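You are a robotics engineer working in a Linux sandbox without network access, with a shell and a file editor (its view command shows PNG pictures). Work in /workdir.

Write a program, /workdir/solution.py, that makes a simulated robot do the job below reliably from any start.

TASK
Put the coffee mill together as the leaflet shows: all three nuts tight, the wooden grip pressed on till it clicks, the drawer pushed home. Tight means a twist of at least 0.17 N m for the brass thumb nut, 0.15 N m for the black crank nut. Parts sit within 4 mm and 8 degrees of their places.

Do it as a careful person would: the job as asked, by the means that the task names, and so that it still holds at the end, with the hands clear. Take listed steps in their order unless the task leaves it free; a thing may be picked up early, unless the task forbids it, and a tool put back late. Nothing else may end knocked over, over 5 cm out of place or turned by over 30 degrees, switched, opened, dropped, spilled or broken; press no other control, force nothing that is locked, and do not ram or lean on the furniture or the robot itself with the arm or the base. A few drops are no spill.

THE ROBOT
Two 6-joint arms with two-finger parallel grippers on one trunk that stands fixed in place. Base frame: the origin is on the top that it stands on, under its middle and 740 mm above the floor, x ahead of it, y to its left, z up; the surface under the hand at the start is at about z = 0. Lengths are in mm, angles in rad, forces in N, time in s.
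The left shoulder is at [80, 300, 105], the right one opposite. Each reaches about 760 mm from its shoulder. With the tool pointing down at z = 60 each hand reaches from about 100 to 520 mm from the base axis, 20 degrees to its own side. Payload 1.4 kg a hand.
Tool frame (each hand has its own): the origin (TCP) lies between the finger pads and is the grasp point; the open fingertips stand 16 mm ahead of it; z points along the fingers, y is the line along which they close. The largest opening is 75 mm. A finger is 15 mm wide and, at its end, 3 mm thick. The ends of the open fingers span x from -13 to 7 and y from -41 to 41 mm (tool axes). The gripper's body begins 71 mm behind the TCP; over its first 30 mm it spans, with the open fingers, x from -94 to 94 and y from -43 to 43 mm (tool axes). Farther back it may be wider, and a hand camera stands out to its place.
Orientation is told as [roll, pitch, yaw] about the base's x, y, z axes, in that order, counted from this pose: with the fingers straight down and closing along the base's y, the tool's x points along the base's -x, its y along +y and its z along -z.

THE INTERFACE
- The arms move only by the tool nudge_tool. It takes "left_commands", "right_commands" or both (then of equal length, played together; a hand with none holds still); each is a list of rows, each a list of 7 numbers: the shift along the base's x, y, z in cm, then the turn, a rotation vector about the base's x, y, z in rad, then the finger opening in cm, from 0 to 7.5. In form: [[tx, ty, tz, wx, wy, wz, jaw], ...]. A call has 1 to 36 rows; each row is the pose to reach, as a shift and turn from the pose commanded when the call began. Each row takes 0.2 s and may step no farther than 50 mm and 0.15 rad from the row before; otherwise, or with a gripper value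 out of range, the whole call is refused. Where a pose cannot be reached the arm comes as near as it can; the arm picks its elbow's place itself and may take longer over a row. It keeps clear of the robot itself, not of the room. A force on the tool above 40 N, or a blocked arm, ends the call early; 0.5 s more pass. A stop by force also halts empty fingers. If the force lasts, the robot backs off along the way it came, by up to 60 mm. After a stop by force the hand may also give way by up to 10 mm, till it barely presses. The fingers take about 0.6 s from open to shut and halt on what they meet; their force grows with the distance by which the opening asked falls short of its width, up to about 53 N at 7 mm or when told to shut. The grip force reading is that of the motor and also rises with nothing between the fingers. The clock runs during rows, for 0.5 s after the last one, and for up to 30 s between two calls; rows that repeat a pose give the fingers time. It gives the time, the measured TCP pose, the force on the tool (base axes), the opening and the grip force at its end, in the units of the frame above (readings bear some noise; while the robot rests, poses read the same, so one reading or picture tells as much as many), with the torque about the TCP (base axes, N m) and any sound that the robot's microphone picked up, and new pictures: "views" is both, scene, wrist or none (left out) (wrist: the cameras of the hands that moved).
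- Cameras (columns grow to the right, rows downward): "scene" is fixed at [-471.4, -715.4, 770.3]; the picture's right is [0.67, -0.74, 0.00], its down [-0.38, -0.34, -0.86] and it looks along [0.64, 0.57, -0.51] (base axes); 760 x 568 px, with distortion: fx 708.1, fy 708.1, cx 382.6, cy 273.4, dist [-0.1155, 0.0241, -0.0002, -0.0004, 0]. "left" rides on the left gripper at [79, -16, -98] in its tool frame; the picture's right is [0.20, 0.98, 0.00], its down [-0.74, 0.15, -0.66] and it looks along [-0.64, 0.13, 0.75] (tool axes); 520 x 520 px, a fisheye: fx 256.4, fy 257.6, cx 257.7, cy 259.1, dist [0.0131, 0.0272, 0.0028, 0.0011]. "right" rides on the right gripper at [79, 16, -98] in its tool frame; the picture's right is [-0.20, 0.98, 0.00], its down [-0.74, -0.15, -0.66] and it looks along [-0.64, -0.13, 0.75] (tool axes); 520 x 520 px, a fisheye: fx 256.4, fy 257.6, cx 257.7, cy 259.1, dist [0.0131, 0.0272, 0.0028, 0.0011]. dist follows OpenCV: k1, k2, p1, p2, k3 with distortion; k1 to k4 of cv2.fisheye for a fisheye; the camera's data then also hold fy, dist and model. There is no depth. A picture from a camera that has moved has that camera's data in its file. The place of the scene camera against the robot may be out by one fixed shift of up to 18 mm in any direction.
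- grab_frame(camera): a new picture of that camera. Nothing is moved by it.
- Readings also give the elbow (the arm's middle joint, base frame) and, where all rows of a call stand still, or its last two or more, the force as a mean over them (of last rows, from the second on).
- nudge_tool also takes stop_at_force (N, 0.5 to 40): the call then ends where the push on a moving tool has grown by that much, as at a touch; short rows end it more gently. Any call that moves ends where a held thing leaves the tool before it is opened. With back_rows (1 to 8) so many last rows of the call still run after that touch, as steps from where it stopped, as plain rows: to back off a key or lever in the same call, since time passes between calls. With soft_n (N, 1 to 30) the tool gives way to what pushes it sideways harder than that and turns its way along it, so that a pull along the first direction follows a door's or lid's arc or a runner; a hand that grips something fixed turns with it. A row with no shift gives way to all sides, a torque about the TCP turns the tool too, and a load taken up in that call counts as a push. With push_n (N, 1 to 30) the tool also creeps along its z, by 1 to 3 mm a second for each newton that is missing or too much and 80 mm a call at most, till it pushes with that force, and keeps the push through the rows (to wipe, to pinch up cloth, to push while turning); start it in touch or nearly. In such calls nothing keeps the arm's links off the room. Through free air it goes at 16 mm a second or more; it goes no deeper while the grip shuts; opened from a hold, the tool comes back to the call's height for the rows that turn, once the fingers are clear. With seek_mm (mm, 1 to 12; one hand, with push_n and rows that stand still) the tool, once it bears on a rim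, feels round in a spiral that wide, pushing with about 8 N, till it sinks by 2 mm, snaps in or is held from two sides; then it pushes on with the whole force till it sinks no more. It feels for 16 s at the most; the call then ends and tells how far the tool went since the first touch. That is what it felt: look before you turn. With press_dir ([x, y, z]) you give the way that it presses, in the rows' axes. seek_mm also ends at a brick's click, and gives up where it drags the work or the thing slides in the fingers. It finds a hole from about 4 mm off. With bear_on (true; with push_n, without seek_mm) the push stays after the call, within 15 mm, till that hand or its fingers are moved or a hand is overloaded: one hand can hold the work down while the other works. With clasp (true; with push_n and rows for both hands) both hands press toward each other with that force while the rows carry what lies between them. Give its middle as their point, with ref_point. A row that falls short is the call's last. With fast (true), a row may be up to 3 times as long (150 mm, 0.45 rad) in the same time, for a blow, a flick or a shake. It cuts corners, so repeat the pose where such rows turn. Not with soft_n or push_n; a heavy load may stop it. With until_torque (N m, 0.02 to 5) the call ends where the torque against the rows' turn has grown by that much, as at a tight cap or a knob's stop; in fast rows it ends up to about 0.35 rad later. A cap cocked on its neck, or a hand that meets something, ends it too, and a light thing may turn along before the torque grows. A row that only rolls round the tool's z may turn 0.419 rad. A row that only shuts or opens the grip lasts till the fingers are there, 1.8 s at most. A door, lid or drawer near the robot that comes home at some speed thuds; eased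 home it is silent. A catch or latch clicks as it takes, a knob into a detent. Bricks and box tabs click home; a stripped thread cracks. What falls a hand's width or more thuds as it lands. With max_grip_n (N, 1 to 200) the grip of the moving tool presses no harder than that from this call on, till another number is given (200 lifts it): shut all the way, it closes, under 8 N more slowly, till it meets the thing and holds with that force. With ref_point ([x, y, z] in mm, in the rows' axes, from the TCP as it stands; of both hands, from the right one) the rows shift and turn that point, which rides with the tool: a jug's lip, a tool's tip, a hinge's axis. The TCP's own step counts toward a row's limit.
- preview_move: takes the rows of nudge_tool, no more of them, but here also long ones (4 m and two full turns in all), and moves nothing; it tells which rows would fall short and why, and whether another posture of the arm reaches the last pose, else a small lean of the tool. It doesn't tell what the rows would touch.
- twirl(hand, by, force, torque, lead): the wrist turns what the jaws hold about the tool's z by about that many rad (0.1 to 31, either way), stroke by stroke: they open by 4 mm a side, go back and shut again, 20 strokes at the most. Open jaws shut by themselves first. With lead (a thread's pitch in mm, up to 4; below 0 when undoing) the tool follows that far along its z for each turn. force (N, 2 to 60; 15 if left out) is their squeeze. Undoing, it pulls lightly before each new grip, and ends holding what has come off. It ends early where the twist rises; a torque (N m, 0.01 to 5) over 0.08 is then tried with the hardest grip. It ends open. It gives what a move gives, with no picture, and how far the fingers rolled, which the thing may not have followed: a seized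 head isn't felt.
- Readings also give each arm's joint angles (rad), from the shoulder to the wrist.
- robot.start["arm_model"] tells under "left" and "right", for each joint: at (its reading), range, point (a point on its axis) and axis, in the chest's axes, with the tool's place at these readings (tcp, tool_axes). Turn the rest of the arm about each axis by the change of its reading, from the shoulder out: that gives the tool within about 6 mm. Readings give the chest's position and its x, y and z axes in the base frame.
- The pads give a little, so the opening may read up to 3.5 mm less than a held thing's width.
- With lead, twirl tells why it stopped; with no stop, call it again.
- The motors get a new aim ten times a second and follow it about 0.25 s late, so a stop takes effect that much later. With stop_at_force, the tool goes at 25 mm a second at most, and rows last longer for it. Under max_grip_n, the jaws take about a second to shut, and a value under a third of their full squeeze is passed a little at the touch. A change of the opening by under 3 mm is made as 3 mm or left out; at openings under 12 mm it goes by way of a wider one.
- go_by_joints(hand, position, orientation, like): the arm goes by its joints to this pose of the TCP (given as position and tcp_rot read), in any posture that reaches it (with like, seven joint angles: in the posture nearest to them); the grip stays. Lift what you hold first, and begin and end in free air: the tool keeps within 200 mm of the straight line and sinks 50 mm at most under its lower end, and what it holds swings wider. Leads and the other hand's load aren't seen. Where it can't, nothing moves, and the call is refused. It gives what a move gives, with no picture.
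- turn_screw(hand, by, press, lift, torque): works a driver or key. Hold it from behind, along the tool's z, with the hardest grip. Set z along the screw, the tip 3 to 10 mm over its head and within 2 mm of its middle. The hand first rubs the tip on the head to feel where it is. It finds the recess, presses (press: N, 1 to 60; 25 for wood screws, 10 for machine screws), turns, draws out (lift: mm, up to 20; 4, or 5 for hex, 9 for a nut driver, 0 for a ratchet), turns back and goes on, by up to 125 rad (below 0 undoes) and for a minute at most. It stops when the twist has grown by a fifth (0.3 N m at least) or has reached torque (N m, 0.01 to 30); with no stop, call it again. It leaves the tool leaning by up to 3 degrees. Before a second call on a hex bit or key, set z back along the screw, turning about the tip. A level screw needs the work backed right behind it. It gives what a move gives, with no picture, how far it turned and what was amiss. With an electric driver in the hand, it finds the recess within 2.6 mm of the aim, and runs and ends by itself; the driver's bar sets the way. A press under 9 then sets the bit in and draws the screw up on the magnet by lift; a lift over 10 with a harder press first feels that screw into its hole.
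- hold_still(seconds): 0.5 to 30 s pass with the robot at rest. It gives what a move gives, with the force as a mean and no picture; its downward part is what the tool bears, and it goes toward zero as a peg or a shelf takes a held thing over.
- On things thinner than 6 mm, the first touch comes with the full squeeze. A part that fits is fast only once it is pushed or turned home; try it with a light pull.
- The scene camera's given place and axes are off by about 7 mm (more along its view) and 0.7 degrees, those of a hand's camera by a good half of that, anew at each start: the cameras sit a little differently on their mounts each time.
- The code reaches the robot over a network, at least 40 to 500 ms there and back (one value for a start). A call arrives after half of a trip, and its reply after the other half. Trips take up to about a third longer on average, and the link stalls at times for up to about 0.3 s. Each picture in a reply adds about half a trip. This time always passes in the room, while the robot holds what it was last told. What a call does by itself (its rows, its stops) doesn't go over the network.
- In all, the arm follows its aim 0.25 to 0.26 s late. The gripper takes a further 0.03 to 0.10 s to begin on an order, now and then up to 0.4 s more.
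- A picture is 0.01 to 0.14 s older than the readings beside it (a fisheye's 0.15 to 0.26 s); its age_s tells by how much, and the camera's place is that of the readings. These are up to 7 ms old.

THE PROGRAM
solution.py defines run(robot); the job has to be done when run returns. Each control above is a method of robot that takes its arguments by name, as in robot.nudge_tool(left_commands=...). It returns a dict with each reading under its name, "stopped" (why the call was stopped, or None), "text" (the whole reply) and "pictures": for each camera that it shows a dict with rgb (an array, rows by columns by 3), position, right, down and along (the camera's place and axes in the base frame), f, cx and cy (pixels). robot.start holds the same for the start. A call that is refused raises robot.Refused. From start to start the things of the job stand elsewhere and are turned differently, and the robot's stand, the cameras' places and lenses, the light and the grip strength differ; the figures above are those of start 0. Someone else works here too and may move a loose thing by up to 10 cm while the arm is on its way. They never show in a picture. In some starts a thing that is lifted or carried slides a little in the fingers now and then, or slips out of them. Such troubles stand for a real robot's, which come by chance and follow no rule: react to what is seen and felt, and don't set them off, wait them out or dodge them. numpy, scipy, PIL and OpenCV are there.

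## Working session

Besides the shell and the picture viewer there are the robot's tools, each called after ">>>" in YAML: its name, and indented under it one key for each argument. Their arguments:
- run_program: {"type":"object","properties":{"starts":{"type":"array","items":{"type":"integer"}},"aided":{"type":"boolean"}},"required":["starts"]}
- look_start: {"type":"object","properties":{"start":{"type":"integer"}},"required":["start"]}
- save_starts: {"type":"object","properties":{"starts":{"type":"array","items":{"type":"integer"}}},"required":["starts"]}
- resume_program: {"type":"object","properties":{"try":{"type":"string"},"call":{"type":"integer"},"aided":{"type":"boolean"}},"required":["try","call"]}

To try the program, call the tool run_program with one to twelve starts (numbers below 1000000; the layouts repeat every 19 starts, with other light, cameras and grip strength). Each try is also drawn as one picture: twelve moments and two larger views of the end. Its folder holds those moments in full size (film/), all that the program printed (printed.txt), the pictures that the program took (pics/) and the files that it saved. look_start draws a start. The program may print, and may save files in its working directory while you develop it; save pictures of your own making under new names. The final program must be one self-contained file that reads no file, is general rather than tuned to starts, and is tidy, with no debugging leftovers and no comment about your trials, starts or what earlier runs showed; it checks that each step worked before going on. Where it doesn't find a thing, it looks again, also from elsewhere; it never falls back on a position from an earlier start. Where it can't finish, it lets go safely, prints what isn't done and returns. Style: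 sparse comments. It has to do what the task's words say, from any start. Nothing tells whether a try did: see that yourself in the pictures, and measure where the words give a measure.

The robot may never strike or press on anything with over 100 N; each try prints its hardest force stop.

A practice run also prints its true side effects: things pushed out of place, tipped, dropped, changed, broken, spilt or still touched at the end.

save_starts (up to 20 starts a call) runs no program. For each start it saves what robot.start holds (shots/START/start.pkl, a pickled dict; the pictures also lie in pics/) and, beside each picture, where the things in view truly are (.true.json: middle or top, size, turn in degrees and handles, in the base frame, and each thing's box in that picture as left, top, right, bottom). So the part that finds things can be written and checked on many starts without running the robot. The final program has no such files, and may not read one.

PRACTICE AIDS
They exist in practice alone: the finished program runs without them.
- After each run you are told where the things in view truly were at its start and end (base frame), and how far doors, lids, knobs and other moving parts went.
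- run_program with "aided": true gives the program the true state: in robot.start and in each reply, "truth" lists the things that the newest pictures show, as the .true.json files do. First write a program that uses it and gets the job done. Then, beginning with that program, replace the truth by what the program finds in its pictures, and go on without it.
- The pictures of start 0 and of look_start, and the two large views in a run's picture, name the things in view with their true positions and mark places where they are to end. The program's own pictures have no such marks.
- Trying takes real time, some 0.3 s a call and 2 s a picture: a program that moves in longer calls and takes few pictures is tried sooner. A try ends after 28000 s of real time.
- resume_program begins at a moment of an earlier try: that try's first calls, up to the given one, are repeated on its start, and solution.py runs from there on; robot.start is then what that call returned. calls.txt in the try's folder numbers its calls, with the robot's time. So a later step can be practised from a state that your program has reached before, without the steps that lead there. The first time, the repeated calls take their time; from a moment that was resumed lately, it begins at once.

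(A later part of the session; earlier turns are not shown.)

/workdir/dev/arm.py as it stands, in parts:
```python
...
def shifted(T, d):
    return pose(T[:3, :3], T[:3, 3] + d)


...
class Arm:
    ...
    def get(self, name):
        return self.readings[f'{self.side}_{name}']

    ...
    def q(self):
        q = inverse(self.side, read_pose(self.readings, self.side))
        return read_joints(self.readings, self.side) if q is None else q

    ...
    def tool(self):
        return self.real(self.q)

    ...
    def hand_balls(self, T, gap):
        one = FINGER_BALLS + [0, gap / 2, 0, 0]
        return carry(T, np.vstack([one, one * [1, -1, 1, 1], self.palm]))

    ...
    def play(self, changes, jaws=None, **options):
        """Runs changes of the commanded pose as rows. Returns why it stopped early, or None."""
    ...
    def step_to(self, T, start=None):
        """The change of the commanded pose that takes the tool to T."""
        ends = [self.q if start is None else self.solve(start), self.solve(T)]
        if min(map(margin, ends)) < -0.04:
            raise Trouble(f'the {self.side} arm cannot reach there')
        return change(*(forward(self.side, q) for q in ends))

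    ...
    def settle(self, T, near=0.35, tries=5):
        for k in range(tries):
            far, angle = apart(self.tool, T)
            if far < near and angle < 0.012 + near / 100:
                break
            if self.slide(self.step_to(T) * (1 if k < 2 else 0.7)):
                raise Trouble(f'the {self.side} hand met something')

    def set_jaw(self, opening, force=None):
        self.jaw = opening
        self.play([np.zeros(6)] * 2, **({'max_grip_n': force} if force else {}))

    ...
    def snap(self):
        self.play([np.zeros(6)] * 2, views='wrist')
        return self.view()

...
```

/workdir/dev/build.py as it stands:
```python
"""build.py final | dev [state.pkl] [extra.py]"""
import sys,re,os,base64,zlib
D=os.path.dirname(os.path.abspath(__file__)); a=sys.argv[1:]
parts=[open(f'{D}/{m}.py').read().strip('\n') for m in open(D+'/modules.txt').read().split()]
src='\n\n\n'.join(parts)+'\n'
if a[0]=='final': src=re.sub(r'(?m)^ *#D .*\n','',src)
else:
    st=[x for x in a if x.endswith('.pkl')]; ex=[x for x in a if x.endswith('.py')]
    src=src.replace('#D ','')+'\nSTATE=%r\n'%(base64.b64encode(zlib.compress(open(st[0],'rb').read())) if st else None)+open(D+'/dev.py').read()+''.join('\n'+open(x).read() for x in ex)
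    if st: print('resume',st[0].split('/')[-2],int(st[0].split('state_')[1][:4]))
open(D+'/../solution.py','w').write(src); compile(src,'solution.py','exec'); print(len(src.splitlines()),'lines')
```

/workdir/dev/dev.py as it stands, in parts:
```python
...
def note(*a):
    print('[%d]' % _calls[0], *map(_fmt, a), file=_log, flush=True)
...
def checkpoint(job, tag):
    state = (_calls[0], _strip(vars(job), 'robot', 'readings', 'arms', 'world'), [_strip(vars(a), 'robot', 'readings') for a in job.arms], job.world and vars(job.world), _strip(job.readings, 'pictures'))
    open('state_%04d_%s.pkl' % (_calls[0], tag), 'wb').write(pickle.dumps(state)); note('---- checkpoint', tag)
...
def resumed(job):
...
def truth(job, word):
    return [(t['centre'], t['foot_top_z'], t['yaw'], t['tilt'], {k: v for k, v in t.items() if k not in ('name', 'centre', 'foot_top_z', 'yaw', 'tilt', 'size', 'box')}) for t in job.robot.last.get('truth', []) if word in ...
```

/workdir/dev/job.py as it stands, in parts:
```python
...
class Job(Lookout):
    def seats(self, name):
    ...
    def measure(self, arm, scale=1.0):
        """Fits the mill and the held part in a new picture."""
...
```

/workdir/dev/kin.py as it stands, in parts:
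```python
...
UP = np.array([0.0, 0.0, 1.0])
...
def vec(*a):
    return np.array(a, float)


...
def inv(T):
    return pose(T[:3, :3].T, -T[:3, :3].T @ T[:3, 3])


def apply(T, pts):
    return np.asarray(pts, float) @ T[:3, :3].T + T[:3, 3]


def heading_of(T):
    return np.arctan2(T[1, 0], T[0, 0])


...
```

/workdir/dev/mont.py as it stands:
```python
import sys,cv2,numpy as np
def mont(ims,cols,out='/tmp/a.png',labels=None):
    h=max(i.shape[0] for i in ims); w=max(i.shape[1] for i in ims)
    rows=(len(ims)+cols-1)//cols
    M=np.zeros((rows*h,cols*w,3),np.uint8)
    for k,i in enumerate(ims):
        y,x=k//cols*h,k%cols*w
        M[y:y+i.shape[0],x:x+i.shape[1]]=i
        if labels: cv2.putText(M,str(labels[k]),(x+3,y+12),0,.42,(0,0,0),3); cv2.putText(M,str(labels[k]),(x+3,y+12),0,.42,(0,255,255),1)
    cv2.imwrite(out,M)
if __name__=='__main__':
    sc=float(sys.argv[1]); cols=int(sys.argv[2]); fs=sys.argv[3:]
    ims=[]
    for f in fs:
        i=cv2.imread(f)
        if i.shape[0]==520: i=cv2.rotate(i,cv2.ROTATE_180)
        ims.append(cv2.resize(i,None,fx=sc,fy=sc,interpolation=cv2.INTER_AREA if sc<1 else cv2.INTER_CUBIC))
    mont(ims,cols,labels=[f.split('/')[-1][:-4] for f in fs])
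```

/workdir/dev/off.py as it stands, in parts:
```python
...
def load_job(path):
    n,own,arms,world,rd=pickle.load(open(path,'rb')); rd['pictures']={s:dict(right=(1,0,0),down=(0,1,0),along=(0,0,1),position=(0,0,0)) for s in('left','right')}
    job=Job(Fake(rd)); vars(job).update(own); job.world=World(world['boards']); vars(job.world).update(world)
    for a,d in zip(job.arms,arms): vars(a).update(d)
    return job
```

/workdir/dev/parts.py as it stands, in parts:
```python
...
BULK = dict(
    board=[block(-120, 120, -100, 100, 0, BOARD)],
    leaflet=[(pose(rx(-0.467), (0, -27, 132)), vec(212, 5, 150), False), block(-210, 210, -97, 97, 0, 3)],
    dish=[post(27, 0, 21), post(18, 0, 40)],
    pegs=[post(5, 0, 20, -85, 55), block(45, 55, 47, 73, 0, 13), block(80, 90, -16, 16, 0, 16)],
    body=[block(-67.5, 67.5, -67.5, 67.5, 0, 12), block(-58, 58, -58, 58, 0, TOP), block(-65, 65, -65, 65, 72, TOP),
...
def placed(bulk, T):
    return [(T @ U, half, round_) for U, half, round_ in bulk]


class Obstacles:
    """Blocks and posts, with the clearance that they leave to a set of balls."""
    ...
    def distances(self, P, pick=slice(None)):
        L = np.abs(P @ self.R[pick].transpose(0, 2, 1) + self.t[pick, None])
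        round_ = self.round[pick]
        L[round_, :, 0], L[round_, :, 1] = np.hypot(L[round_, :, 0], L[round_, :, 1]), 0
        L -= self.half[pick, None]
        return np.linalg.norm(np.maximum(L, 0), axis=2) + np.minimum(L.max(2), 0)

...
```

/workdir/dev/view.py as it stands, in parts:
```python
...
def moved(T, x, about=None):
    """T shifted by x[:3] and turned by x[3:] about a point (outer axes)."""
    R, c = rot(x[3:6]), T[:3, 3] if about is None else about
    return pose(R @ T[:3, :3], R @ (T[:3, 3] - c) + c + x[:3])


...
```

View /tmp/a.png

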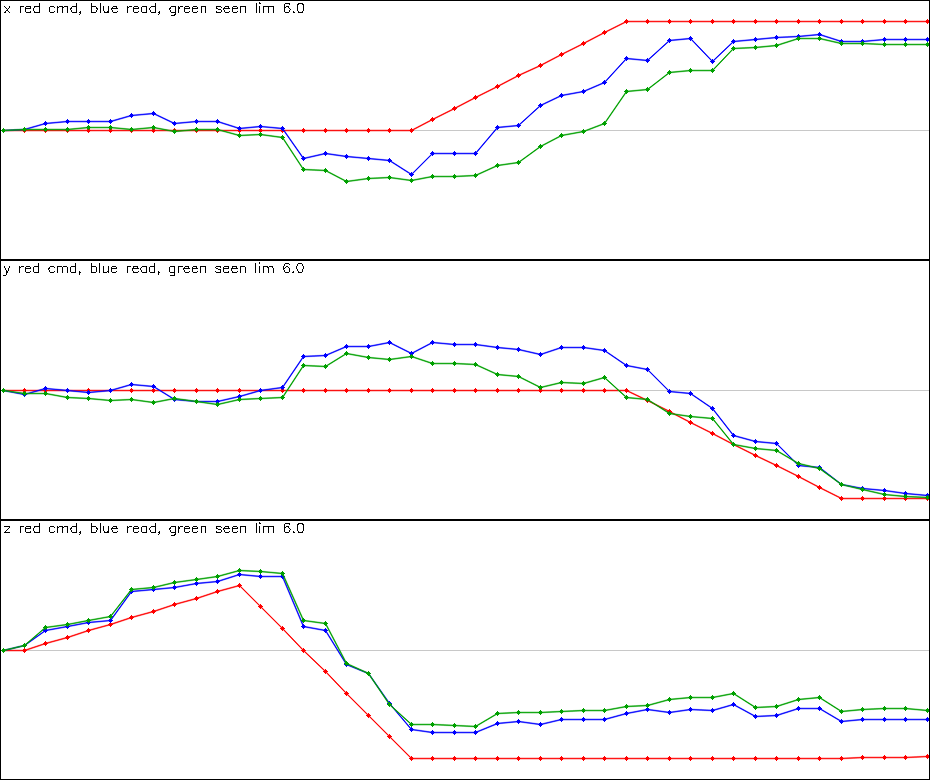

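```bash
cd /workdir/dev && cat > x1.py <<'EOF'
def arc(arm, T, centre, angle, sink=0, step=.12, start=None):
    n = int(abs(angle) / step) + 1
    return [arm.step_to(moved(T, vec(0, 0, -sink * k / n, 0, 0, angle * k / n), centre), start) for k in range(1, n + 1)]
def _run(robot):
    job = resumed(Job(robot)); robot = job.robot; arm = job.arms[1]; w = job.world
    def off():
        job.measure(arm, .2); P = arm.tool @ inv(arm.grasp); return P[:3, 3] - job.seats('nut1')[:3, 3]
    def rep(tag, stop=None):
        e = off()
        note('**', tag, stop, e, arm.get('mean force'), arm.get('torque'), arm.q[5], arm.gap, [t[:4] for t in truth(job, 'thumb') if t[0][2] > 50], [t[0] for t in truth(job, 'body')]); return e
    e = rep('start')
    for k in range(7):
        arm.play([np.r_[-.7 * e[:2], -1.3, 0, 0, 0]]); e = rep('down')
    checkpoint(job, 'down')
    for k in range(9):
        c = job.seats('nut1')[:3, 3]
        xs = arc(arm, arm.tool, c, -.22, .15); stop = arm.play([x + np.r_[-.5 * e[:2], 0, 0, 0, 0] for x in xs]); e = rep('turn', stop)
    checkpoint(job, 'turned')
    arm.play([vec(0, 0, 3, 0, 0, 0)]); e = rep('pull')
EOF
python build.py dev ../runs/014_start3/state_0202_hover.pkl x1.py
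```

```text
resume 014_start3 202
1688 lines
```

>>> resume_program:
  try: "014_start3"
  call: 202
  aided: true

```text
start 3: the program ran to its end; ended at 422 s after 35 calls; force stops 0; side effects: mill nut1 is still touched; picture: runs/018_start3/film.png
truly, at the start (base frame, mm): coffee mill body middle [269.0, 71.0, 49.0], turned -93.0 degrees; ring burr middle [225.0, 187.0, 16.0], turned 28.0 degrees; burr spindle middle [230.0, 295.0, 64.0], turned -90.0 degrees; copper hopper middle [360.0, 247.0, 34.0], turned 150.0 degrees; spindle bush middle [185.0, -182.0, 17.0], turned -90.0 degrees; hopper cover middle [277.0, -110.0, 15.0], turned -90.0 degrees; mill crank middle [340.0, -177.0, 23.0], turned -90.0 degrees; brass washer middle [280.0, -245.0, 18.0], turned -90.0 degrees; grounds drawer middle [172.0, 389.0, 30.0], turned 175.0 degrees; brass thumb nut middle [342.0, -51.0, 18.0], turned -25.0 degrees; brass thumb nut middle [227.0, -184.0, 18.0], turned 37.0 degrees; black crank nut middle [282.0, -46.0, 20.0], turned -9.0 degrees; wooden crank grip middle [406.0, -174.0, 13.0], turned -83.0 degrees; table football ball middle [354.0, -357.0, 22.0], turned 106.0 degrees; small ball dish middle [354.0, -357.0, 10.0], turned -74.0 degrees; burr board middle [280.0, 300.0, 17.0], turned -90.0 degrees
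truly, at the end (base frame, mm): coffee mill body middle [269.0, 71.0, 49.0], turned -93.0 degrees; burr spindle middle [268.0, 71.0, 118.0], turned -149.0 degrees; copper hopper middle [269.0, 72.0, 110.0], turned 131.0 degrees; spindle bush middle [185.0, -182.0, 17.0], turned -90.0 degrees; hopper cover middle [277.0, -110.0, 15.0], turned -90.0 degrees; mill crank middle [340.0, -177.0, 23.0], turned -90.0 degrees; brass washer middle [280.0, -245.0, 18.0], turned -90.0 degrees; grounds drawer middle [172.0, 389.0, 30.0], turned 175.0 degrees; brass thumb nut middle [342.0, -51.0, 18.0], turned -25.0 degrees; brass thumb nut middle [313.0, 22.0, 104.0], turned -21.0 degrees; black crank nut middle [282.0, -46.0, 20.0], turned -9.0 degrees; wooden crank grip middle [406.0, -174.0, 13.0], turned -83.0 degrees; crank board middle [280.0, -160.0, 10.0], turned -90.0 degrees; coffee mill leaflet middle [568.0, 74.0, 133.0], turned -91.0 degrees; table football ball middle [354.0, -357.0, 22.0], turned 106.0 degrees; burr board middle [280.0, 300.0, 17.0], turned -90.0 degrees
```

```bash
cd /workdir/runs/018_start3 && grep -v measure log.txt | cut -c1-330;  python ../../dev/mont.py 0.7 6 $(ls o*.png | head -18)
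```

```text
[203] ** start None [ 1.22  0.69 11.03] [2.33 -2.16 0.83] [0.02 -0.03 -0.01] -0.60 23.50 [([311.00 23.00 111.00] [102.00 121.00] 91.00 0)] [[269.00 71.00 49.00]]
[205] ** down None [0.01 1.62 9.56] [2.45 -2.20 0.92] [0.03 -0.01 -0.04] -0.60 23.50 [([310.00 24.00 110.00] [100.00 119.00] 91.00 0)] [[269.00 71.00 49.00]]
[207] ** down None [-1.12  0.69  9.48] [1.32 -0.52 0.62] [0.05 -0.01 -0.02] -0.60 23.50 [([309.00 23.00 110.00] [100.00 119.00] 91.00 0)] [[269.00 71.00 49.00]]
[209] ** down None [-1.33  0.68  8.64] [-1.25 2.08 -1.08] [0.03 0.00 -0.06] -0.60 23.50 [([309.00 23.00 109.00] [99.00 118.00] 91.00 0)] [[269.00 71.00 49.00]]
[211] ** down None [-0.52 -0.18  7.36] [-2.34 2.61 -1.14] [0.08 0.00 0.01] -0.60 23.50 [([310.00 22.00 108.00] [98.00 117.00] 91.00 0)] [[269.00 71.00 49.00]]
[213] ** down None [-0.33 -0.45  6.43] [0.02 0.47 1.03] [0.06 -0.01 0.01] -0.60 23.50 [([310.00 22.00 107.00] [97.00 116.00] 91.00 0)] [[269.00 71.00 49.00]]
[215] ** down None [-0.33 -0.51  6.39] [1.85 -2.05 7.44] [0.08 0.03 -0.03] -0.60 23.50 [([310.00 22.00 107.00] [97.00 116.00] 91.00 0)] [[269.00 71.00 49.00]]
[217] ** down None [-0.28 -0.57  6.4 ] [1.20 -1.93 9.07] [0.09 0.04 0.00] -0.60 23.50 [([310.00 21.00 107.00] [97.00 116.00] 91.00 0)] [[269.00 71.00 49.00]]
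[217] ---- checkpoint down
[219] ** turn None [-0.08 -0.3   6.48] [1.04 -1.82 9.22] [0.12 0.01 0.05] -0.39 23.50 [([310.00 22.00 107.00] [97.00 116.00] 79.00 0)] [[269.00 71.00 49.00]]
[221] ** turn None [ 0.31 -0.12  6.6 ] [1.06 -1.80 9.01] [0.07 0.00 0.07] -0.18 23.50 [([311.00 23.00 107.00] [97.00 116.00] 67.00 0)] [[269.00 71.00 49.00]]
[223] ** turn None [ 1.35 -0.73  3.84] [-3.10 3.14 0.84] [0.03 -0.14 0.06] 0.03 23.50 [([313.00 22.00 104.00] [95.00 114.00] 55.00 0)] [[269.00 71.00 49.00]]
[225] ** turn None [ 1.02 -1.22  4.03] [0.06 0.97 3.84] [-0.02 0.00 0.07] 0.24 23.50 [([313.00 22.00 104.00] [95.00 114.00] 43.00 0)] [[269.00 71.00 49.00]]
[227] ** turn None [ 1.43 -1.5   4.82] [-2.69 3.20 0.44] [-0.03 -0.07 0.08] 0.45 23.50 [([313.00 22.00 104.00] [95.00 114.00] 30.00 0)] [[269.00 71.00 49.00]]
[229] ** turn None [ 0.96 -1.47  4.81] [-1.59 2.61 1.38] [0.06 0.04 0.06] 0.67 23.50 [([313.00 22.00 104.00] [95.00 114.00] 17.00 0)] [[269.00 71.00 49.00]]
[231] ** turn None [ 0.81 -1.3   4.88] [-1.49 3.16 0.66] [-0.08 0.02 0.10] 0.89 23.50 [([313.00 22.00 104.00] [95.00 114.00] 4.00 0)] [[269.00 71.00 49.00]]
[233] ** turn None [ 0.39 -1.35  4.7 ] [-1.95 2.43 1.69] [0.05 0.04 0.08] 1.11 23.50 [([313.00 22.00 104.00] [95.00 114.00] -8.00 0)] [[269.00 71.00 49.00]]
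[235] ** turn None [-0.01 -1.24  4.6 ] [-1.83 2.67 3.05] [-0.04 0.00 0.09] 1.34 23.50 [([313.00 22.00 104.00] [95.00 114.00] -21.00 0)] [[269.00 71.00 49.00]]
[235] ---- checkpoint turned
[237] ** pull None [-0.01 -1.1   4.65] [-2.61 3.56 -3.51] [-0.13 -0.07 0.05] 1.34 23.50 [([313.00 22.00 104.00] [95.00 114.00] -21.00 0)] [[269.00 71.00 49.00]]
```

View /tmp/a.png

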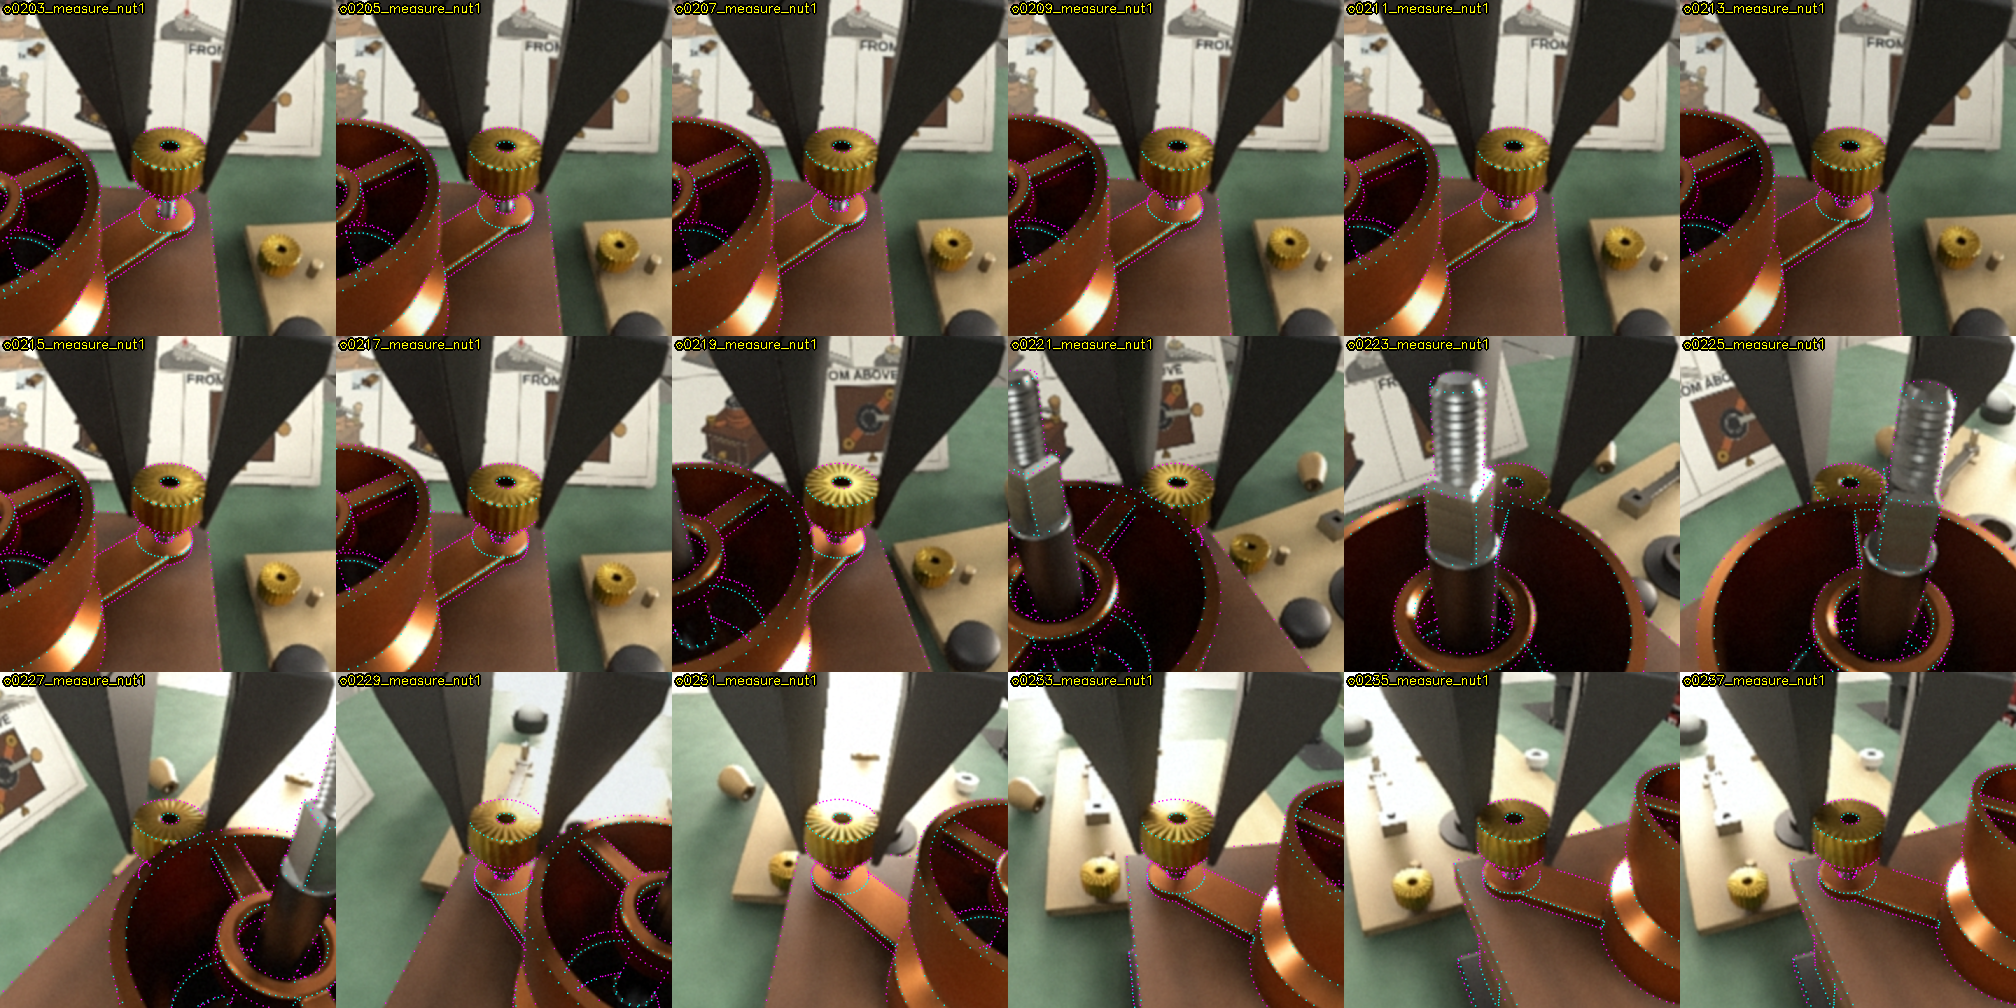

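```bash
cd /workdir/dev && cat > x1.py <<'EOF'
def arc(arm, T, centre, angle, sink=0, step=.12, start=None):
    n = int(abs(angle) / step) + 1
    return [arm.step_to(moved(T, vec(0, 0, -sink * k / n, 0, 0, angle * k / n), centre), start) for k in range(1, n + 1)]
def _run(robot):
    job = resumed(Job(robot)); robot = job.robot; arm = job.arms[1]; w = job.world
    def rep(tag, stop=None, pic=True):
        if pic: arm.snap()
        P = arm.tool @ inv(arm.grasp); e = P[:3, 3] - job.seats('nut1')[:3, 3]
        note('**', tag, stop, e, arm.get('contact_force'), arm.get('torque'), arm.q[5], arm.gap, pic and ([t[:4] for t in truth(job, 'thumb') if t[0][2] > 50], [(t[0], t[2]) for t in truth(job, 'body')])); return e
    stop = arm.play([np.zeros(6)] * 2, push_n=6, seek_mm=5, press_dir=[0, 0, -1]); note(robot.last['text'][:400]); rep('seek', stop)
    c = (arm.tool @ inv(arm.grasp))[:3, 3]; T0 = arm.tool; sink = 0
    for k in range(26):
        stop = arm.play(arc(arm, arm.tool, c, -1.95, .3), until_torque=.15); rep('turn', stop, k % 2 == 0)
        if stop: note(robot.last['text'][:400]); checkpoint(job, 'tight'); break
        T = arm.tool; z = T[2, 3]
        arm.set_jaw(34)
        sink += .31
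        arm.play(arc(arm, T, c, 1.95)); arm.settle(shifted(T0, -sink * UP), 1, 2)
        arm.set_jaw(0, 40); rep('grip', pic=False)
EOF
python build.py dev ../runs/018_start3/state_0217_down.pkl x1.py
```

```text
resume 018_start3 217
1688 lines
```

>>> resume_program:
  try: "018_start3"
  call: 217
  aided: true

```text
start 3: the program ran to its end; ended at 613 s after 99 calls; force stops 0; side effects: mill nut1 is still touched; picture: runs/019_start3/film.png
truly, at the start (base frame, mm): coffee mill body middle [269.0, 71.0, 49.0], turned -93.0 degrees; ring burr middle [225.0, 187.0, 16.0], turned 28.0 degrees; burr spindle middle [230.0, 295.0, 64.0], turned -90.0 degrees; copper hopper middle [360.0, 247.0, 34.0], turned 150.0 degrees; spindle bush middle [185.0, -182.0, 17.0], turned -90.0 degrees; hopper cover middle [277.0, -110.0, 15.0], turned -90.0 degrees; mill crank middle [340.0, -177.0, 23.0], turned -90.0 degrees; brass washer middle [280.0, -245.0, 18.0], turned -90.0 degrees; grounds drawer middle [172.0, 389.0, 30.0], turned 175.0 degrees; brass thumb nut middle [342.0, -51.0, 18.0], turned -25.0 degrees; brass thumb nut middle [227.0, -184.0, 18.0], turned 37.0 degrees; black crank nut middle [282.0, -46.0, 20.0], turned -9.0 degrees; wooden crank grip middle [406.0, -174.0, 13.0], turned -83.0 degrees; table football ball middle [354.0, -357.0, 22.0], turned 106.0 degrees; small ball dish middle [354.0, -357.0, 10.0], turned -74.0 degrees; burr board middle [280.0, 300.0, 17.0], turned -90.0 degrees
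truly, at the end (base frame, mm): coffee mill body middle [269.0, 71.0, 49.0], turned -93.0 degrees; burr spindle middle [269.0, 71.0, 118.0], turned -150.0 degrees; copper hopper middle [270.0, 72.0, 110.0], turned 132.0 degrees; spindle bush middle [185.0, -182.0, 17.0], turned -90.0 degrees; hopper cover middle [277.0, -110.0, 15.0], turned -90.0 degrees; mill crank middle [340.0, -177.0, 23.0], turned -90.0 degrees; brass washer middle [280.0, -245.0, 18.0], turned -90.0 degrees; grounds drawer middle [172.0, 389.0, 30.0], turned 175.0 degrees; brass thumb nut middle [342.0, -51.0, 18.0], turned -25.0 degrees; brass thumb nut middle [313.0, 21.0, 100.0], turned 145.0 degrees; black crank nut middle [282.0, -46.0, 20.0], turned -9.0 degrees; wooden crank grip middle [406.0, -174.0, 13.0], turned -83.0 degrees; crank board middle [280.0, -160.0, 10.0], turned -90.0 degrees; coffee mill leaflet middle [568.0, 74.0, 133.0], turned -91.0 degrees; table football ball middle [354.0, -357.0, 22.0], turned 106.0 degrees; burr board middle [280.0, 300.0, 17.0], turned -90.0 degrees
```

```bash
cd /workdir/runs/019_start3 && grep -v measure log.txt | cut -c1-230
```

```text
[218] clock: 412.7
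left_position: [311.3, 10.4, 115.0]
left_tcp_rot: [-0.056, -0.26, -0.223]
left_contact_force: [-3.1, 5.1, -0.4]
left_mean force: [-0.66, 1.38, 7.09]
left_torque: [0.02, -0.19, 0.03]
left_finger_gap: 23.5
left_gripper_force: 39.5
left_joint angles: [0.836, 0.337, 0.0, 1.456, 1.103, 1.672, 0.593]
left_elbow: [131.9, 220.1, 354.1]
right_position: [269.8, -494.4, 265.8]
right_tcp_rot: [-0
[219] ** seek None [ 2.13 -1.78  3.88] [-4.80 6.20 0.90] [0.06 -0.17 0.03] -0.59 23.50 ([([313.00 21.00 105.00] [95.00 114.00] 91.00 0)] [([269.00 71.00 49.00] -93.00)])
[221] ** turn None [-0.37 -1.64  4.16] [-4.50 5.30 -4.10] [-0.14 -0.37 0.08] 1.29 23.80 ([([313.00 21.00 104.00] [95.00 114.00] -18.00 0)] [([269.00 71.00 49.00] -93.00)])
[226] ** grip None [ 1.06 -1.13  2.74] [-1.40 4.30 0.00] [-0.25 0.08 0.04] -0.61 23.80 False
[227] ** turn None [ 1.79 -0.2   2.58] [-2.00 -0.60 -1.20] [0.00 -0.02 0.06] 1.27 23.80 False
[232] ** grip None [2.1  0.04 2.46] [3.90 -3.60 1.90] [0.13 0.08 0.02] -0.60 24.10 False
[234] ** turn None [ 1.25 -0.55  2.42] [-3.70 3.30 0.90] [0.04 0.00 0.04] 1.30 24.10 ([([313.00 22.00 104.00] [94.00 113.00] 119.00 0)] [([269.00 71.00 49.00] -93.00)])
[239] ** grip None [ 1.75 -0.24  2.25] [-2.40 2.60 0.30] [-0.02 0.02 -0.05] -0.60 23.50 False
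[240] ** turn None [ 1.79 -0.62  1.86] [-5.20 2.90 -0.20] [-0.05 -0.27 0.05] 1.27 23.50 False
[245] ** grip None [ 2.38 -1.01  3.38] [2.50 -1.70 0.80] [-0.15 0.04 0.09] -0.61 23.80 False
[247] ** turn None [ 0.58 -1.42  3.25] [-3.70 3.30 -0.10] [-0.08 -0.04 0.04] 1.30 23.80 ([([313.00 21.00 103.00] [93.00 112.00] -103.00 0)] [([269.00 71.00 49.00] -93.00)])
[252] ** grip None [ 1.31 -0.9   1.74] [3.20 -3.70 5.10] [0.12 0.10 -0.02] -0.61 24.10 False
[253] ** turn None [ 2.02 -0.47  1.17] [-0.10 -1.60 3.40] [0.20 0.06 0.07] 1.28 24.10 False
[258] ** grip None [ 1.24 -0.11  1.98] [-3.00 2.90 -1.70] [-0.06 -0.03 0.01] -0.61 23.80 False
[260] ** turn None [2.01 0.29 1.66] [-4.70 3.10 -0.10] [-0.12 -0.14 0.10] 1.30 23.50 ([([313.00 21.00 102.00] [93.00 112.00] 39.00 0)] [([269.00 71.00 49.00] -93.00)])
[265] ** grip None [ 1.69 -0.3   1.5 ] [-4.20 3.60 -0.80] [-0.04 -0.02 0.01] -0.61 23.80 False
[266] ** turn None [ 1.85 -0.56  1.1 ] [-4.10 3.30 0.20] [0.02 -0.05 0.07] 1.27 23.50 False
[271] ** grip None [ 0.86 -0.09  1.06] [-0.10 -0.20 -0.80] [-0.02 0.04 0.02] -0.61 24.10 False
[273] ** turn None [2.46 0.84 0.81] [-5.60 3.30 0.10] [-0.17 -0.21 0.02] 1.31 24.10 ([([313.00 21.00 102.00] [92.00 111.00] 174.00 0)] [([269.00 71.00 49.00] -93.00)])
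[277] ** grip None [2.02 0.29 1.7 ] [-0.30 -1.00 3.50] [-0.05 -0.04 0.02] -0.61 23.80 False
[278] ** turn None [ 1.8  -0.41  1.  ] [-3.20 3.20 -0.40] [0.09 0.00 0.02] 1.25 23.80 False
[283] ** grip None [ 1.69 -0.58  0.88] [2.80 -4.20 1.40] [0.15 0.01 0.06] -0.59 23.50 False
[285] ** turn None [ 1.51 -0.55  0.93] [-4.70 4.00 -2.10] [-0.16 -0.22 0.08] 1.32 23.50 ([([313.00 21.00 101.00] [92.00 111.00] -49.00 0)] [([269.00 71.00 49.00] -93.00)])
[290] ** grip None [1.64 0.25 1.15] [2.40 -2.90 4.90] [0.12 0.08 0.02] -0.62 23.80 False
[291] ** turn None [ 1.59 -0.65  0.43] [-2.10 3.40 0.40] [0.13 0.09 0.05] 1.26 23.80 False
[296] ** grip None [ 2.65 -0.11 -0.28] [-1.80 3.30 -0.20] [-0.05 -0.08 0.05] -0.60 24.10 False
[298] ** turn None [ 1.29 -1.13 -0.02] [-5.40 5.20 -1.50] [-0.25 -0.29 0.08] 1.32 24.10 ([([313.00 21.00 101.00] [91.00 110.00] 90.00 0)] [([269.00 71.00 49.00] -93.00)])
[303] ** grip None [ 1.93 -0.09 -0.3 ] [-3.10 4.30 0.10] [-0.25 -0.04 -0.02] -0.61 23.50 False
[304] ** turn None [ 2.15 -0.7  -0.54] [-4.10 3.40 0.70] [-0.03 -0.15 0.08] 1.28 23.50 False
[309] ** grip None [ 0.47  0.21 -0.58] [3.20 -4.60 1.80] [0.14 0.07 0.01] -0.61 23.80 False
[311] ** turn None [ 2.19  0.05 -0.75] [-3.60 4.00 -0.20] [-0.21 -0.16 0.03] 1.30 23.80 ([([313.00 21.00 100.00] [90.00 109.00] -134.00 0)] [([269.00 71.00 49.00] -93.00)])
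[315] ** grip None [ 1.42 -0.94 -1.29] [0.90 0.30 0.60] [-0.03 0.06 -0.10] -0.62 24.10 False
[316] clock: 612.6
left_position: [309.5, 9.0, 109.7]
left_tcp_rot: [0.012, -0.303, -1.574]
left_contact_force: [2.5, -2.2, 2.2]
left_torque: [-0.04, 0.03, -0.03]
left_finger_gap: 23.8
left_gripper_force: 38.8
left_joint angles: [0.852, 0.333, 0.0, 1.482, 1.087, 1.382, -0.698]
left_elbow: [130.0, 219.9, 355.0]
right_position: [269.3, -493.6, 265.1]
right_tcp_rot: [-0.019, -0.65, -0.736]
right_contact_fo
[316] ---- checkpoint tight
```

```bash
cd /workdir/runs/019_start3 && sed -n '1p;99p' trace.txt | cut -c1-900; ls -l --time-style=full-iso . | awk '{print $7,$9}' | head -12; for d in 012_start3 014_start3 015_start3 015_start5; do ls -l --time-style=full-iso ../$d/solution.py ../$d/pics/000_left.png ../$d/film.png | awk '{print $7,$9}'; done
```

```text
218 nudge_tool left (2, [0.0, 0.0, 0.0, 0.0, 0.0, 0.0, 0.0]) {'push_n': 6, 'seek_mm': 5, 'press_dir': [0, 0, -1]} [311.3, 10.4, 115.0] [-3.1, 5.1, -0.4] [0.02, -0.19, 0.03] 23.5 None {'the left tool went since the first touch': [3.0, 0.0, -2.6]}
316 nudge_tool left (17, [0.07, -0.12, -0.08, 0.02, -0.12, -1.94, 0.0]) {'until_torque': 0.15} [309.5, 9.0, 109.7] [2.5, -2.2, 2.2] [-0.04, 0.03, -0.03] 23.8 stopped in row 14 (left hand): the torque grew by the amount asked; the commanded pose is now the measured one {'stopped in row 14 (left hand)': 'the torque grew by the amount asked; the commanded pose is now the measured one'}
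 
00:00:00.000000000 calls.txt
02:05:10.569985032 film
00:00:00.000000000 film.png
02:04:42.470146207 log.txt
02:04:31.810397230 pics
02:02:13.749992973 printed.txt
02:02:13.285955098 solution.py
02:04:42.470146207 state_0316_tight.pkl
02:04:42.462083783 trace.txt
00:00:00.000000000 ../012_start3/film.png
00:00:00.000000000 ../012_start3/pics/000_left.png
01:39:59.618089542 ../012_start3/solution.py
00:00:00.000000000 ../014_start3/film.png
01:48:19.752395797 ../014_start3/solution.py
00:00:00.000000000 ../015_start3/film.png
00:00:00.000000000 ../015_start3/pics/000_left.png
01:51:06.596059015 ../015_start3/solution.py
00:00:00.000000000 ../015_start5/film.png
00:00:00.000000000 ../015_start5/pics/000_left.png
01:51:06.194416953 ../015_start5/solution.pyls: cannot access '../014_start3/pics/000_left.png': No such file or directory
```

```bash
cd /workdir/dev && cat > x2.py <<'EOF'
def arc(arm, T, centre, angle, sink=0, step=.12, start=None):
    n = int(abs(angle) / step) + 1
    return [arm.step_to(moved(T, vec(0, 0, -sink * k / n, 0, 0, angle * k / n), centre), start) for k in range(1, n + 1)]
def _run(robot):
    job = resumed(Job(robot)); robot = job.robot; arm = job.arms[1]; w = job.world
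    def rep(tag, stop=None, pic=True):
        arm.play([np.zeros(6)] * 2, **({'views': 'wrist'} if pic else {}))
        P = arm.tool @ inv(arm.grasp); e = P[:3, 3] - job.seats('nut1')[:3, 3]
        note('**', tag, stop, e, arm.get('mean force'), arm.get('torque'), round(np.degrees(heading_of(P)), 1).item(), arm.gap, pic and ([t[:4] for t in truth(job, 'thumb') if t[0][2] > 50], [(t[0], t[2]) for t in truth(job, 'body')]), [k for k in robot.last if 'sound' in k or 'hear' in k]); return e
    rep('start')
    c = (arm.tool @ inv(arm.grasp))[:3, 3]; T = arm.tool
    arm.set_jaw(34); arm.play(arc(arm, T, c, 1.2)); arm.settle(moved(T, vec(0, 0, 0, 0, 0, 1.2), c), .7, 4); arm.set_jaw(0, 50); rep('grip')
    for k in range(24):
        stop = arm.play(arc(arm, arm.tool, c, -.035 if k < 12 else -.07)); rep('turn', stop, k % 4 == 3)
EOF
python build.py dev ../runs/019_start3/state_0316_tight.pkl x2.py
```

```text
resume 019_start3 316
1683 lines
```

>>> resume_program:
  try: "019_start3"
  call: 316
  aided: true

```text
start 3: the program ran to its end; ended at 666 s after 54 calls; force stops 0; side effects: mill hopper is still touched; mill nut1 is still touched; picture: runs/020_start3/film.png
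truly, at the start (base frame, mm): coffee mill body middle [269.0, 71.0, 49.0], turned -93.0 degrees; ring burr middle [225.0, 187.0, 16.0], turned 28.0 degrees; burr spindle middle [230.0, 295.0, 64.0], turned -90.0 degrees; copper hopper middle [360.0, 247.0, 34.0], turned 150.0 degrees; spindle bush middle [185.0, -182.0, 17.0], turned -90.0 degrees; hopper cover middle [277.0, -110.0, 15.0], turned -90.0 degrees; mill crank middle [340.0, -177.0, 23.0], turned -90.0 degrees; brass washer middle [280.0, -245.0, 18.0], turned -90.0 degrees; grounds drawer middle [172.0, 389.0, 30.0], turned 175.0 degrees; brass thumb nut middle [342.0, -51.0, 18.0], turned -25.0 degrees; brass thumb nut middle [227.0, -184.0, 18.0], turned 37.0 degrees; black crank nut middle [282.0, -46.0, 20.0], turned -9.0 degrees; wooden crank grip middle [406.0, -174.0, 13.0], turned -83.0 degrees; table football ball middle [354.0, -357.0, 22.0], turned 106.0 degrees; small ball dish middle [354.0, -357.0, 10.0], turned -74.0 degrees; burr board middle [280.0, 300.0, 17.0], turned -90.0 degrees
truly, at the end (base frame, mm): coffee mill body middle [269.0, 71.0, 49.0], turned -94.0 degrees; ring burr middle [269.0, 72.0, 92.0], turned 54.0 degrees; burr spindle middle [269.0, 71.0, 118.0], turned -150.0 degrees; copper hopper middle [270.0, 72.0, 110.0], turned 132.0 degrees; spindle bush middle [185.0, -182.0, 17.0], turned -90.0 degrees; hopper cover middle [277.0, -110.0, 15.0], turned -90.0 degrees; mill crank middle [340.0, -177.0, 23.0], turned -90.0 degrees; brass washer middle [280.0, -245.0, 18.0], turned -90.0 degrees; grounds drawer middle [172.0, 389.0, 30.0], turned 175.0 degrees; brass thumb nut middle [313.0, 21.0, 99.0], turned 78.0 degrees; black crank nut middle [282.0,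 -46.0, 20.0], turned -9.0 degrees; crank board middle [280.0, -160.0, 10.0], turned -90.0 degrees; coffee mill leaflet middle [568.0, 74.0, 133.0], turned -91.0 degrees; table football ball middle [354.0, -357.0, 22.0], turned 106.0 degrees; burr board middle [280.0, 300.0, 17.0], turned -90.0 degrees; small ball dish middle [354.0, -357.0, 10.0], turned -74.0 degrees
```

```bash
cd /workdir/runs/020_start3 && grep -v measure log.txt | cut -c1-230; grep -v 'None {}' trace.txt | cut -c1-400 | head
```

```text
[317] ** start None [ 1.19 -2.52 -1.41] [1.93 -1.80 2.20] [-0.05 -0.08 -0.06] -88.10 23.80 ([([313.00 21.00 100.00] [90.00 109.00] 145.00 0)] [([269.00 71.00 49.00] -93.00)]) []
[322] ** grip None [ 1.1  -0.66 -1.13] [0.86 -1.58 2.51] [0.10 0.02 -0.07] -18.20 23.50 ([([313.00 21.00 100.00] [90.00 109.00] 145.00 0)] [([269.00 71.00 49.00] -94.00)]) []
[324] ** turn None [ 1.28 -0.4  -1.06] [2.09 -2.44 4.49] [-0.01 0.06 0.07] -18.50 23.50 False []
[326] ** turn None [ 1.25 -0.48 -1.06] [1.82 -1.96 3.95] [-0.03 0.03 0.08] -20.60 23.50 False []
[328] ** turn None [ 1.24 -0.46 -1.07] [1.95 -2.29 4.01] [-0.07 -0.01 0.09] -22.80 23.50 False []
[330] ** turn None [ 1.49 -0.27 -1.08] [1.87 -2.23 3.71] [-0.04 0.03 0.06] -24.50 23.50 ([([313.00 21.00 100.00] [90.00 109.00] 139.00 0)] [([269.00 71.00 49.00] -94.00)]) []
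[332] ** turn None [ 0.9  -0.84 -0.99] [0.34 -0.60 -0.03] [-0.07 0.05 0.07] -26.60 23.50 False []
[334] ** turn None [ 1.26 -0.42 -1.08] [1.61 -1.80 3.22] [-0.05 0.05 0.06] -28.70 23.50 False []
[336] ** turn None [ 0.88 -0.92 -1.01] [-0.04 0.24 0.04] [-0.13 0.07 0.06] -30.80 23.50 False []
[338] ** turn None [ 0.63 -1.19 -1.13] [0.66 0.01 0.03] [-0.11 0.10 0.09] -32.40 23.50 ([([313.00 21.00 100.00] [90.00 109.00] 132.00 0)] [([269.00 71.00 49.00] -94.00)]) []
[340] ** turn None [ 0.93 -0.87 -1.44] [2.32 -3.25 5.00] [0.11 0.13 0.07] -34.70 23.50 False []
[342] ** turn None [ 0.63 -1.12 -1.43] [2.26 -1.99 4.49] [-0.01 0.09 0.07] -36.70 23.50 False []
[344] ** turn None [ 1.39 -0.65 -1.25] [1.43 -1.17 3.13] [-0.05 0.07 0.08] -38.70 23.50 False []
[346] ** turn None [ 0.92 -0.98 -1.22] [1.78 -1.99 4.31] [0.00 0.05 0.06] -40.50 23.50 ([([313.00 21.00 100.00] [90.00 109.00] 124.00 0)] [([269.00 71.00 49.00] -94.00)]) []
[348] ** turn None [ 1.07 -0.95 -1.35] [0.87 -0.88 2.88] [-0.05 0.10 0.08] -44.70 23.50 False []
[350] ** turn None [ 0.57 -1.3  -1.33] [0.71 -0.75 2.76] [-0.01 0.13 0.08] -48.50 23.50 False []
[352] ** turn None [ 0.5  -1.39 -1.35] [0.62 0.29 2.42] [-0.08 0.10 0.07] -52.50 23.50 False []
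[354] ** turn None [ 1.03 -0.95 -1.44] [-1.39 0.76 1.41] [-0.08 -0.06 0.10] -56.80 23.50 ([] [([269.00 71.00 49.00] -94.00)]) []
[356] ** turn None [ 0.69 -1.22 -1.44] [-0.86 0.75 1.59] [-0.08 0.01 0.11] -60.50 23.50 False []
[358] ** turn None [ 0.64 -1.35 -1.41] [-0.78 1.06 1.42] [-0.09 0.09 0.03] -64.70 23.50 False []
[360] ** turn None [ 0.87 -1.14 -1.51] [-0.76 1.25 1.45] [-0.10 0.08 0.09] -68.70 23.50 False []
[362] ** turn None [ 0.93 -1.13 -1.5 ] [-1.71 1.28 0.78] [0.08 0.01 0.05] -72.90 23.50 ([([313.00 21.00 100.00] [90.00 109.00] 91.00 0)] [([269.00 71.00 49.00] -94.00)]) []
[364] ** turn None [ 0.7  -1.3  -1.39] [1.51 -1.47 4.31] [0.10 0.09 0.07] -76.70 23.50 False []
[366] ** turn None [ 0.95 -1.21 -1.59] [-0.27 0.13 2.01] [0.03 0.10 0.11] -80.60 23.50 False []
[368] ** turn None [ 1.27 -0.93 -1.48] [-0.52 -0.18 1.75] [-0.13 0.02 0.23] -84.10 23.50 False []
[370] ** turn None [ 0.81 -1.52 -1.6 ] [-0.48 0.71 1.41] [-0.30 0.17 0.41] -87.10 23.50 ([([313.00 21.00 99.00] [90.00 109.00] 78.00 0)] [([269.00 71.00 49.00] -94.00)]) []
```

```bash
cd /workdir/dev
cat > t10.py <<'EOF'
from off import *
job=load_job('../runs/019_start3/state_0316_tight.pkl'); a=job.arms[1]; w=job.world
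for n in('hopper','spindle','body'):
    o=Obstacles(placed(BULK[n],w.things[n])); B=a.hand_balls(a.tool,a.gap); d=o.distances(B[:,:3]).min(0)-B[:,3]; k=d.argmin()
    print(n,d[k].round(1),apply(inv(a.tool),B[k,:3]),B[k,3],apply(inv(w.things['body']),B[k,:3]))
print(inv(a.grasp)); print(np.degrees(np.arccos(-a.tool[2,2])))
EOF
OMP_NUM_THREADS=1 python t10.py; ls ../runs/020_start3/pics | tail -4; python mont.py 1.5 2 ../runs/020_start3/pics/$(ls ../runs/020_start3/pics | grep png | tail -1) ../runs/020_start3/film/11_*.png
```

```text
hopper 0.7 [  5.73 -13.48  14.3 ] 1.585 [48.86 34.25 90.54]
spindle 20.6 [ -4. -48. -84.] 16.0 [ 37.3   -1.46 188.21]
body 5.1 [  5.73 -13.48  14.3 ] 1.585 [48.86 34.25 90.54]
[[-0.97 -0.   -0.23  5.06]
 [-0.    1.   -0.    0.29]
 [ 0.23 -0.   -0.97 17.93]
 [ 0.    0.    0.    1.  ]]
13.899575045879072
413_left.json
413_left.png
421_left.json
421_left.png
```

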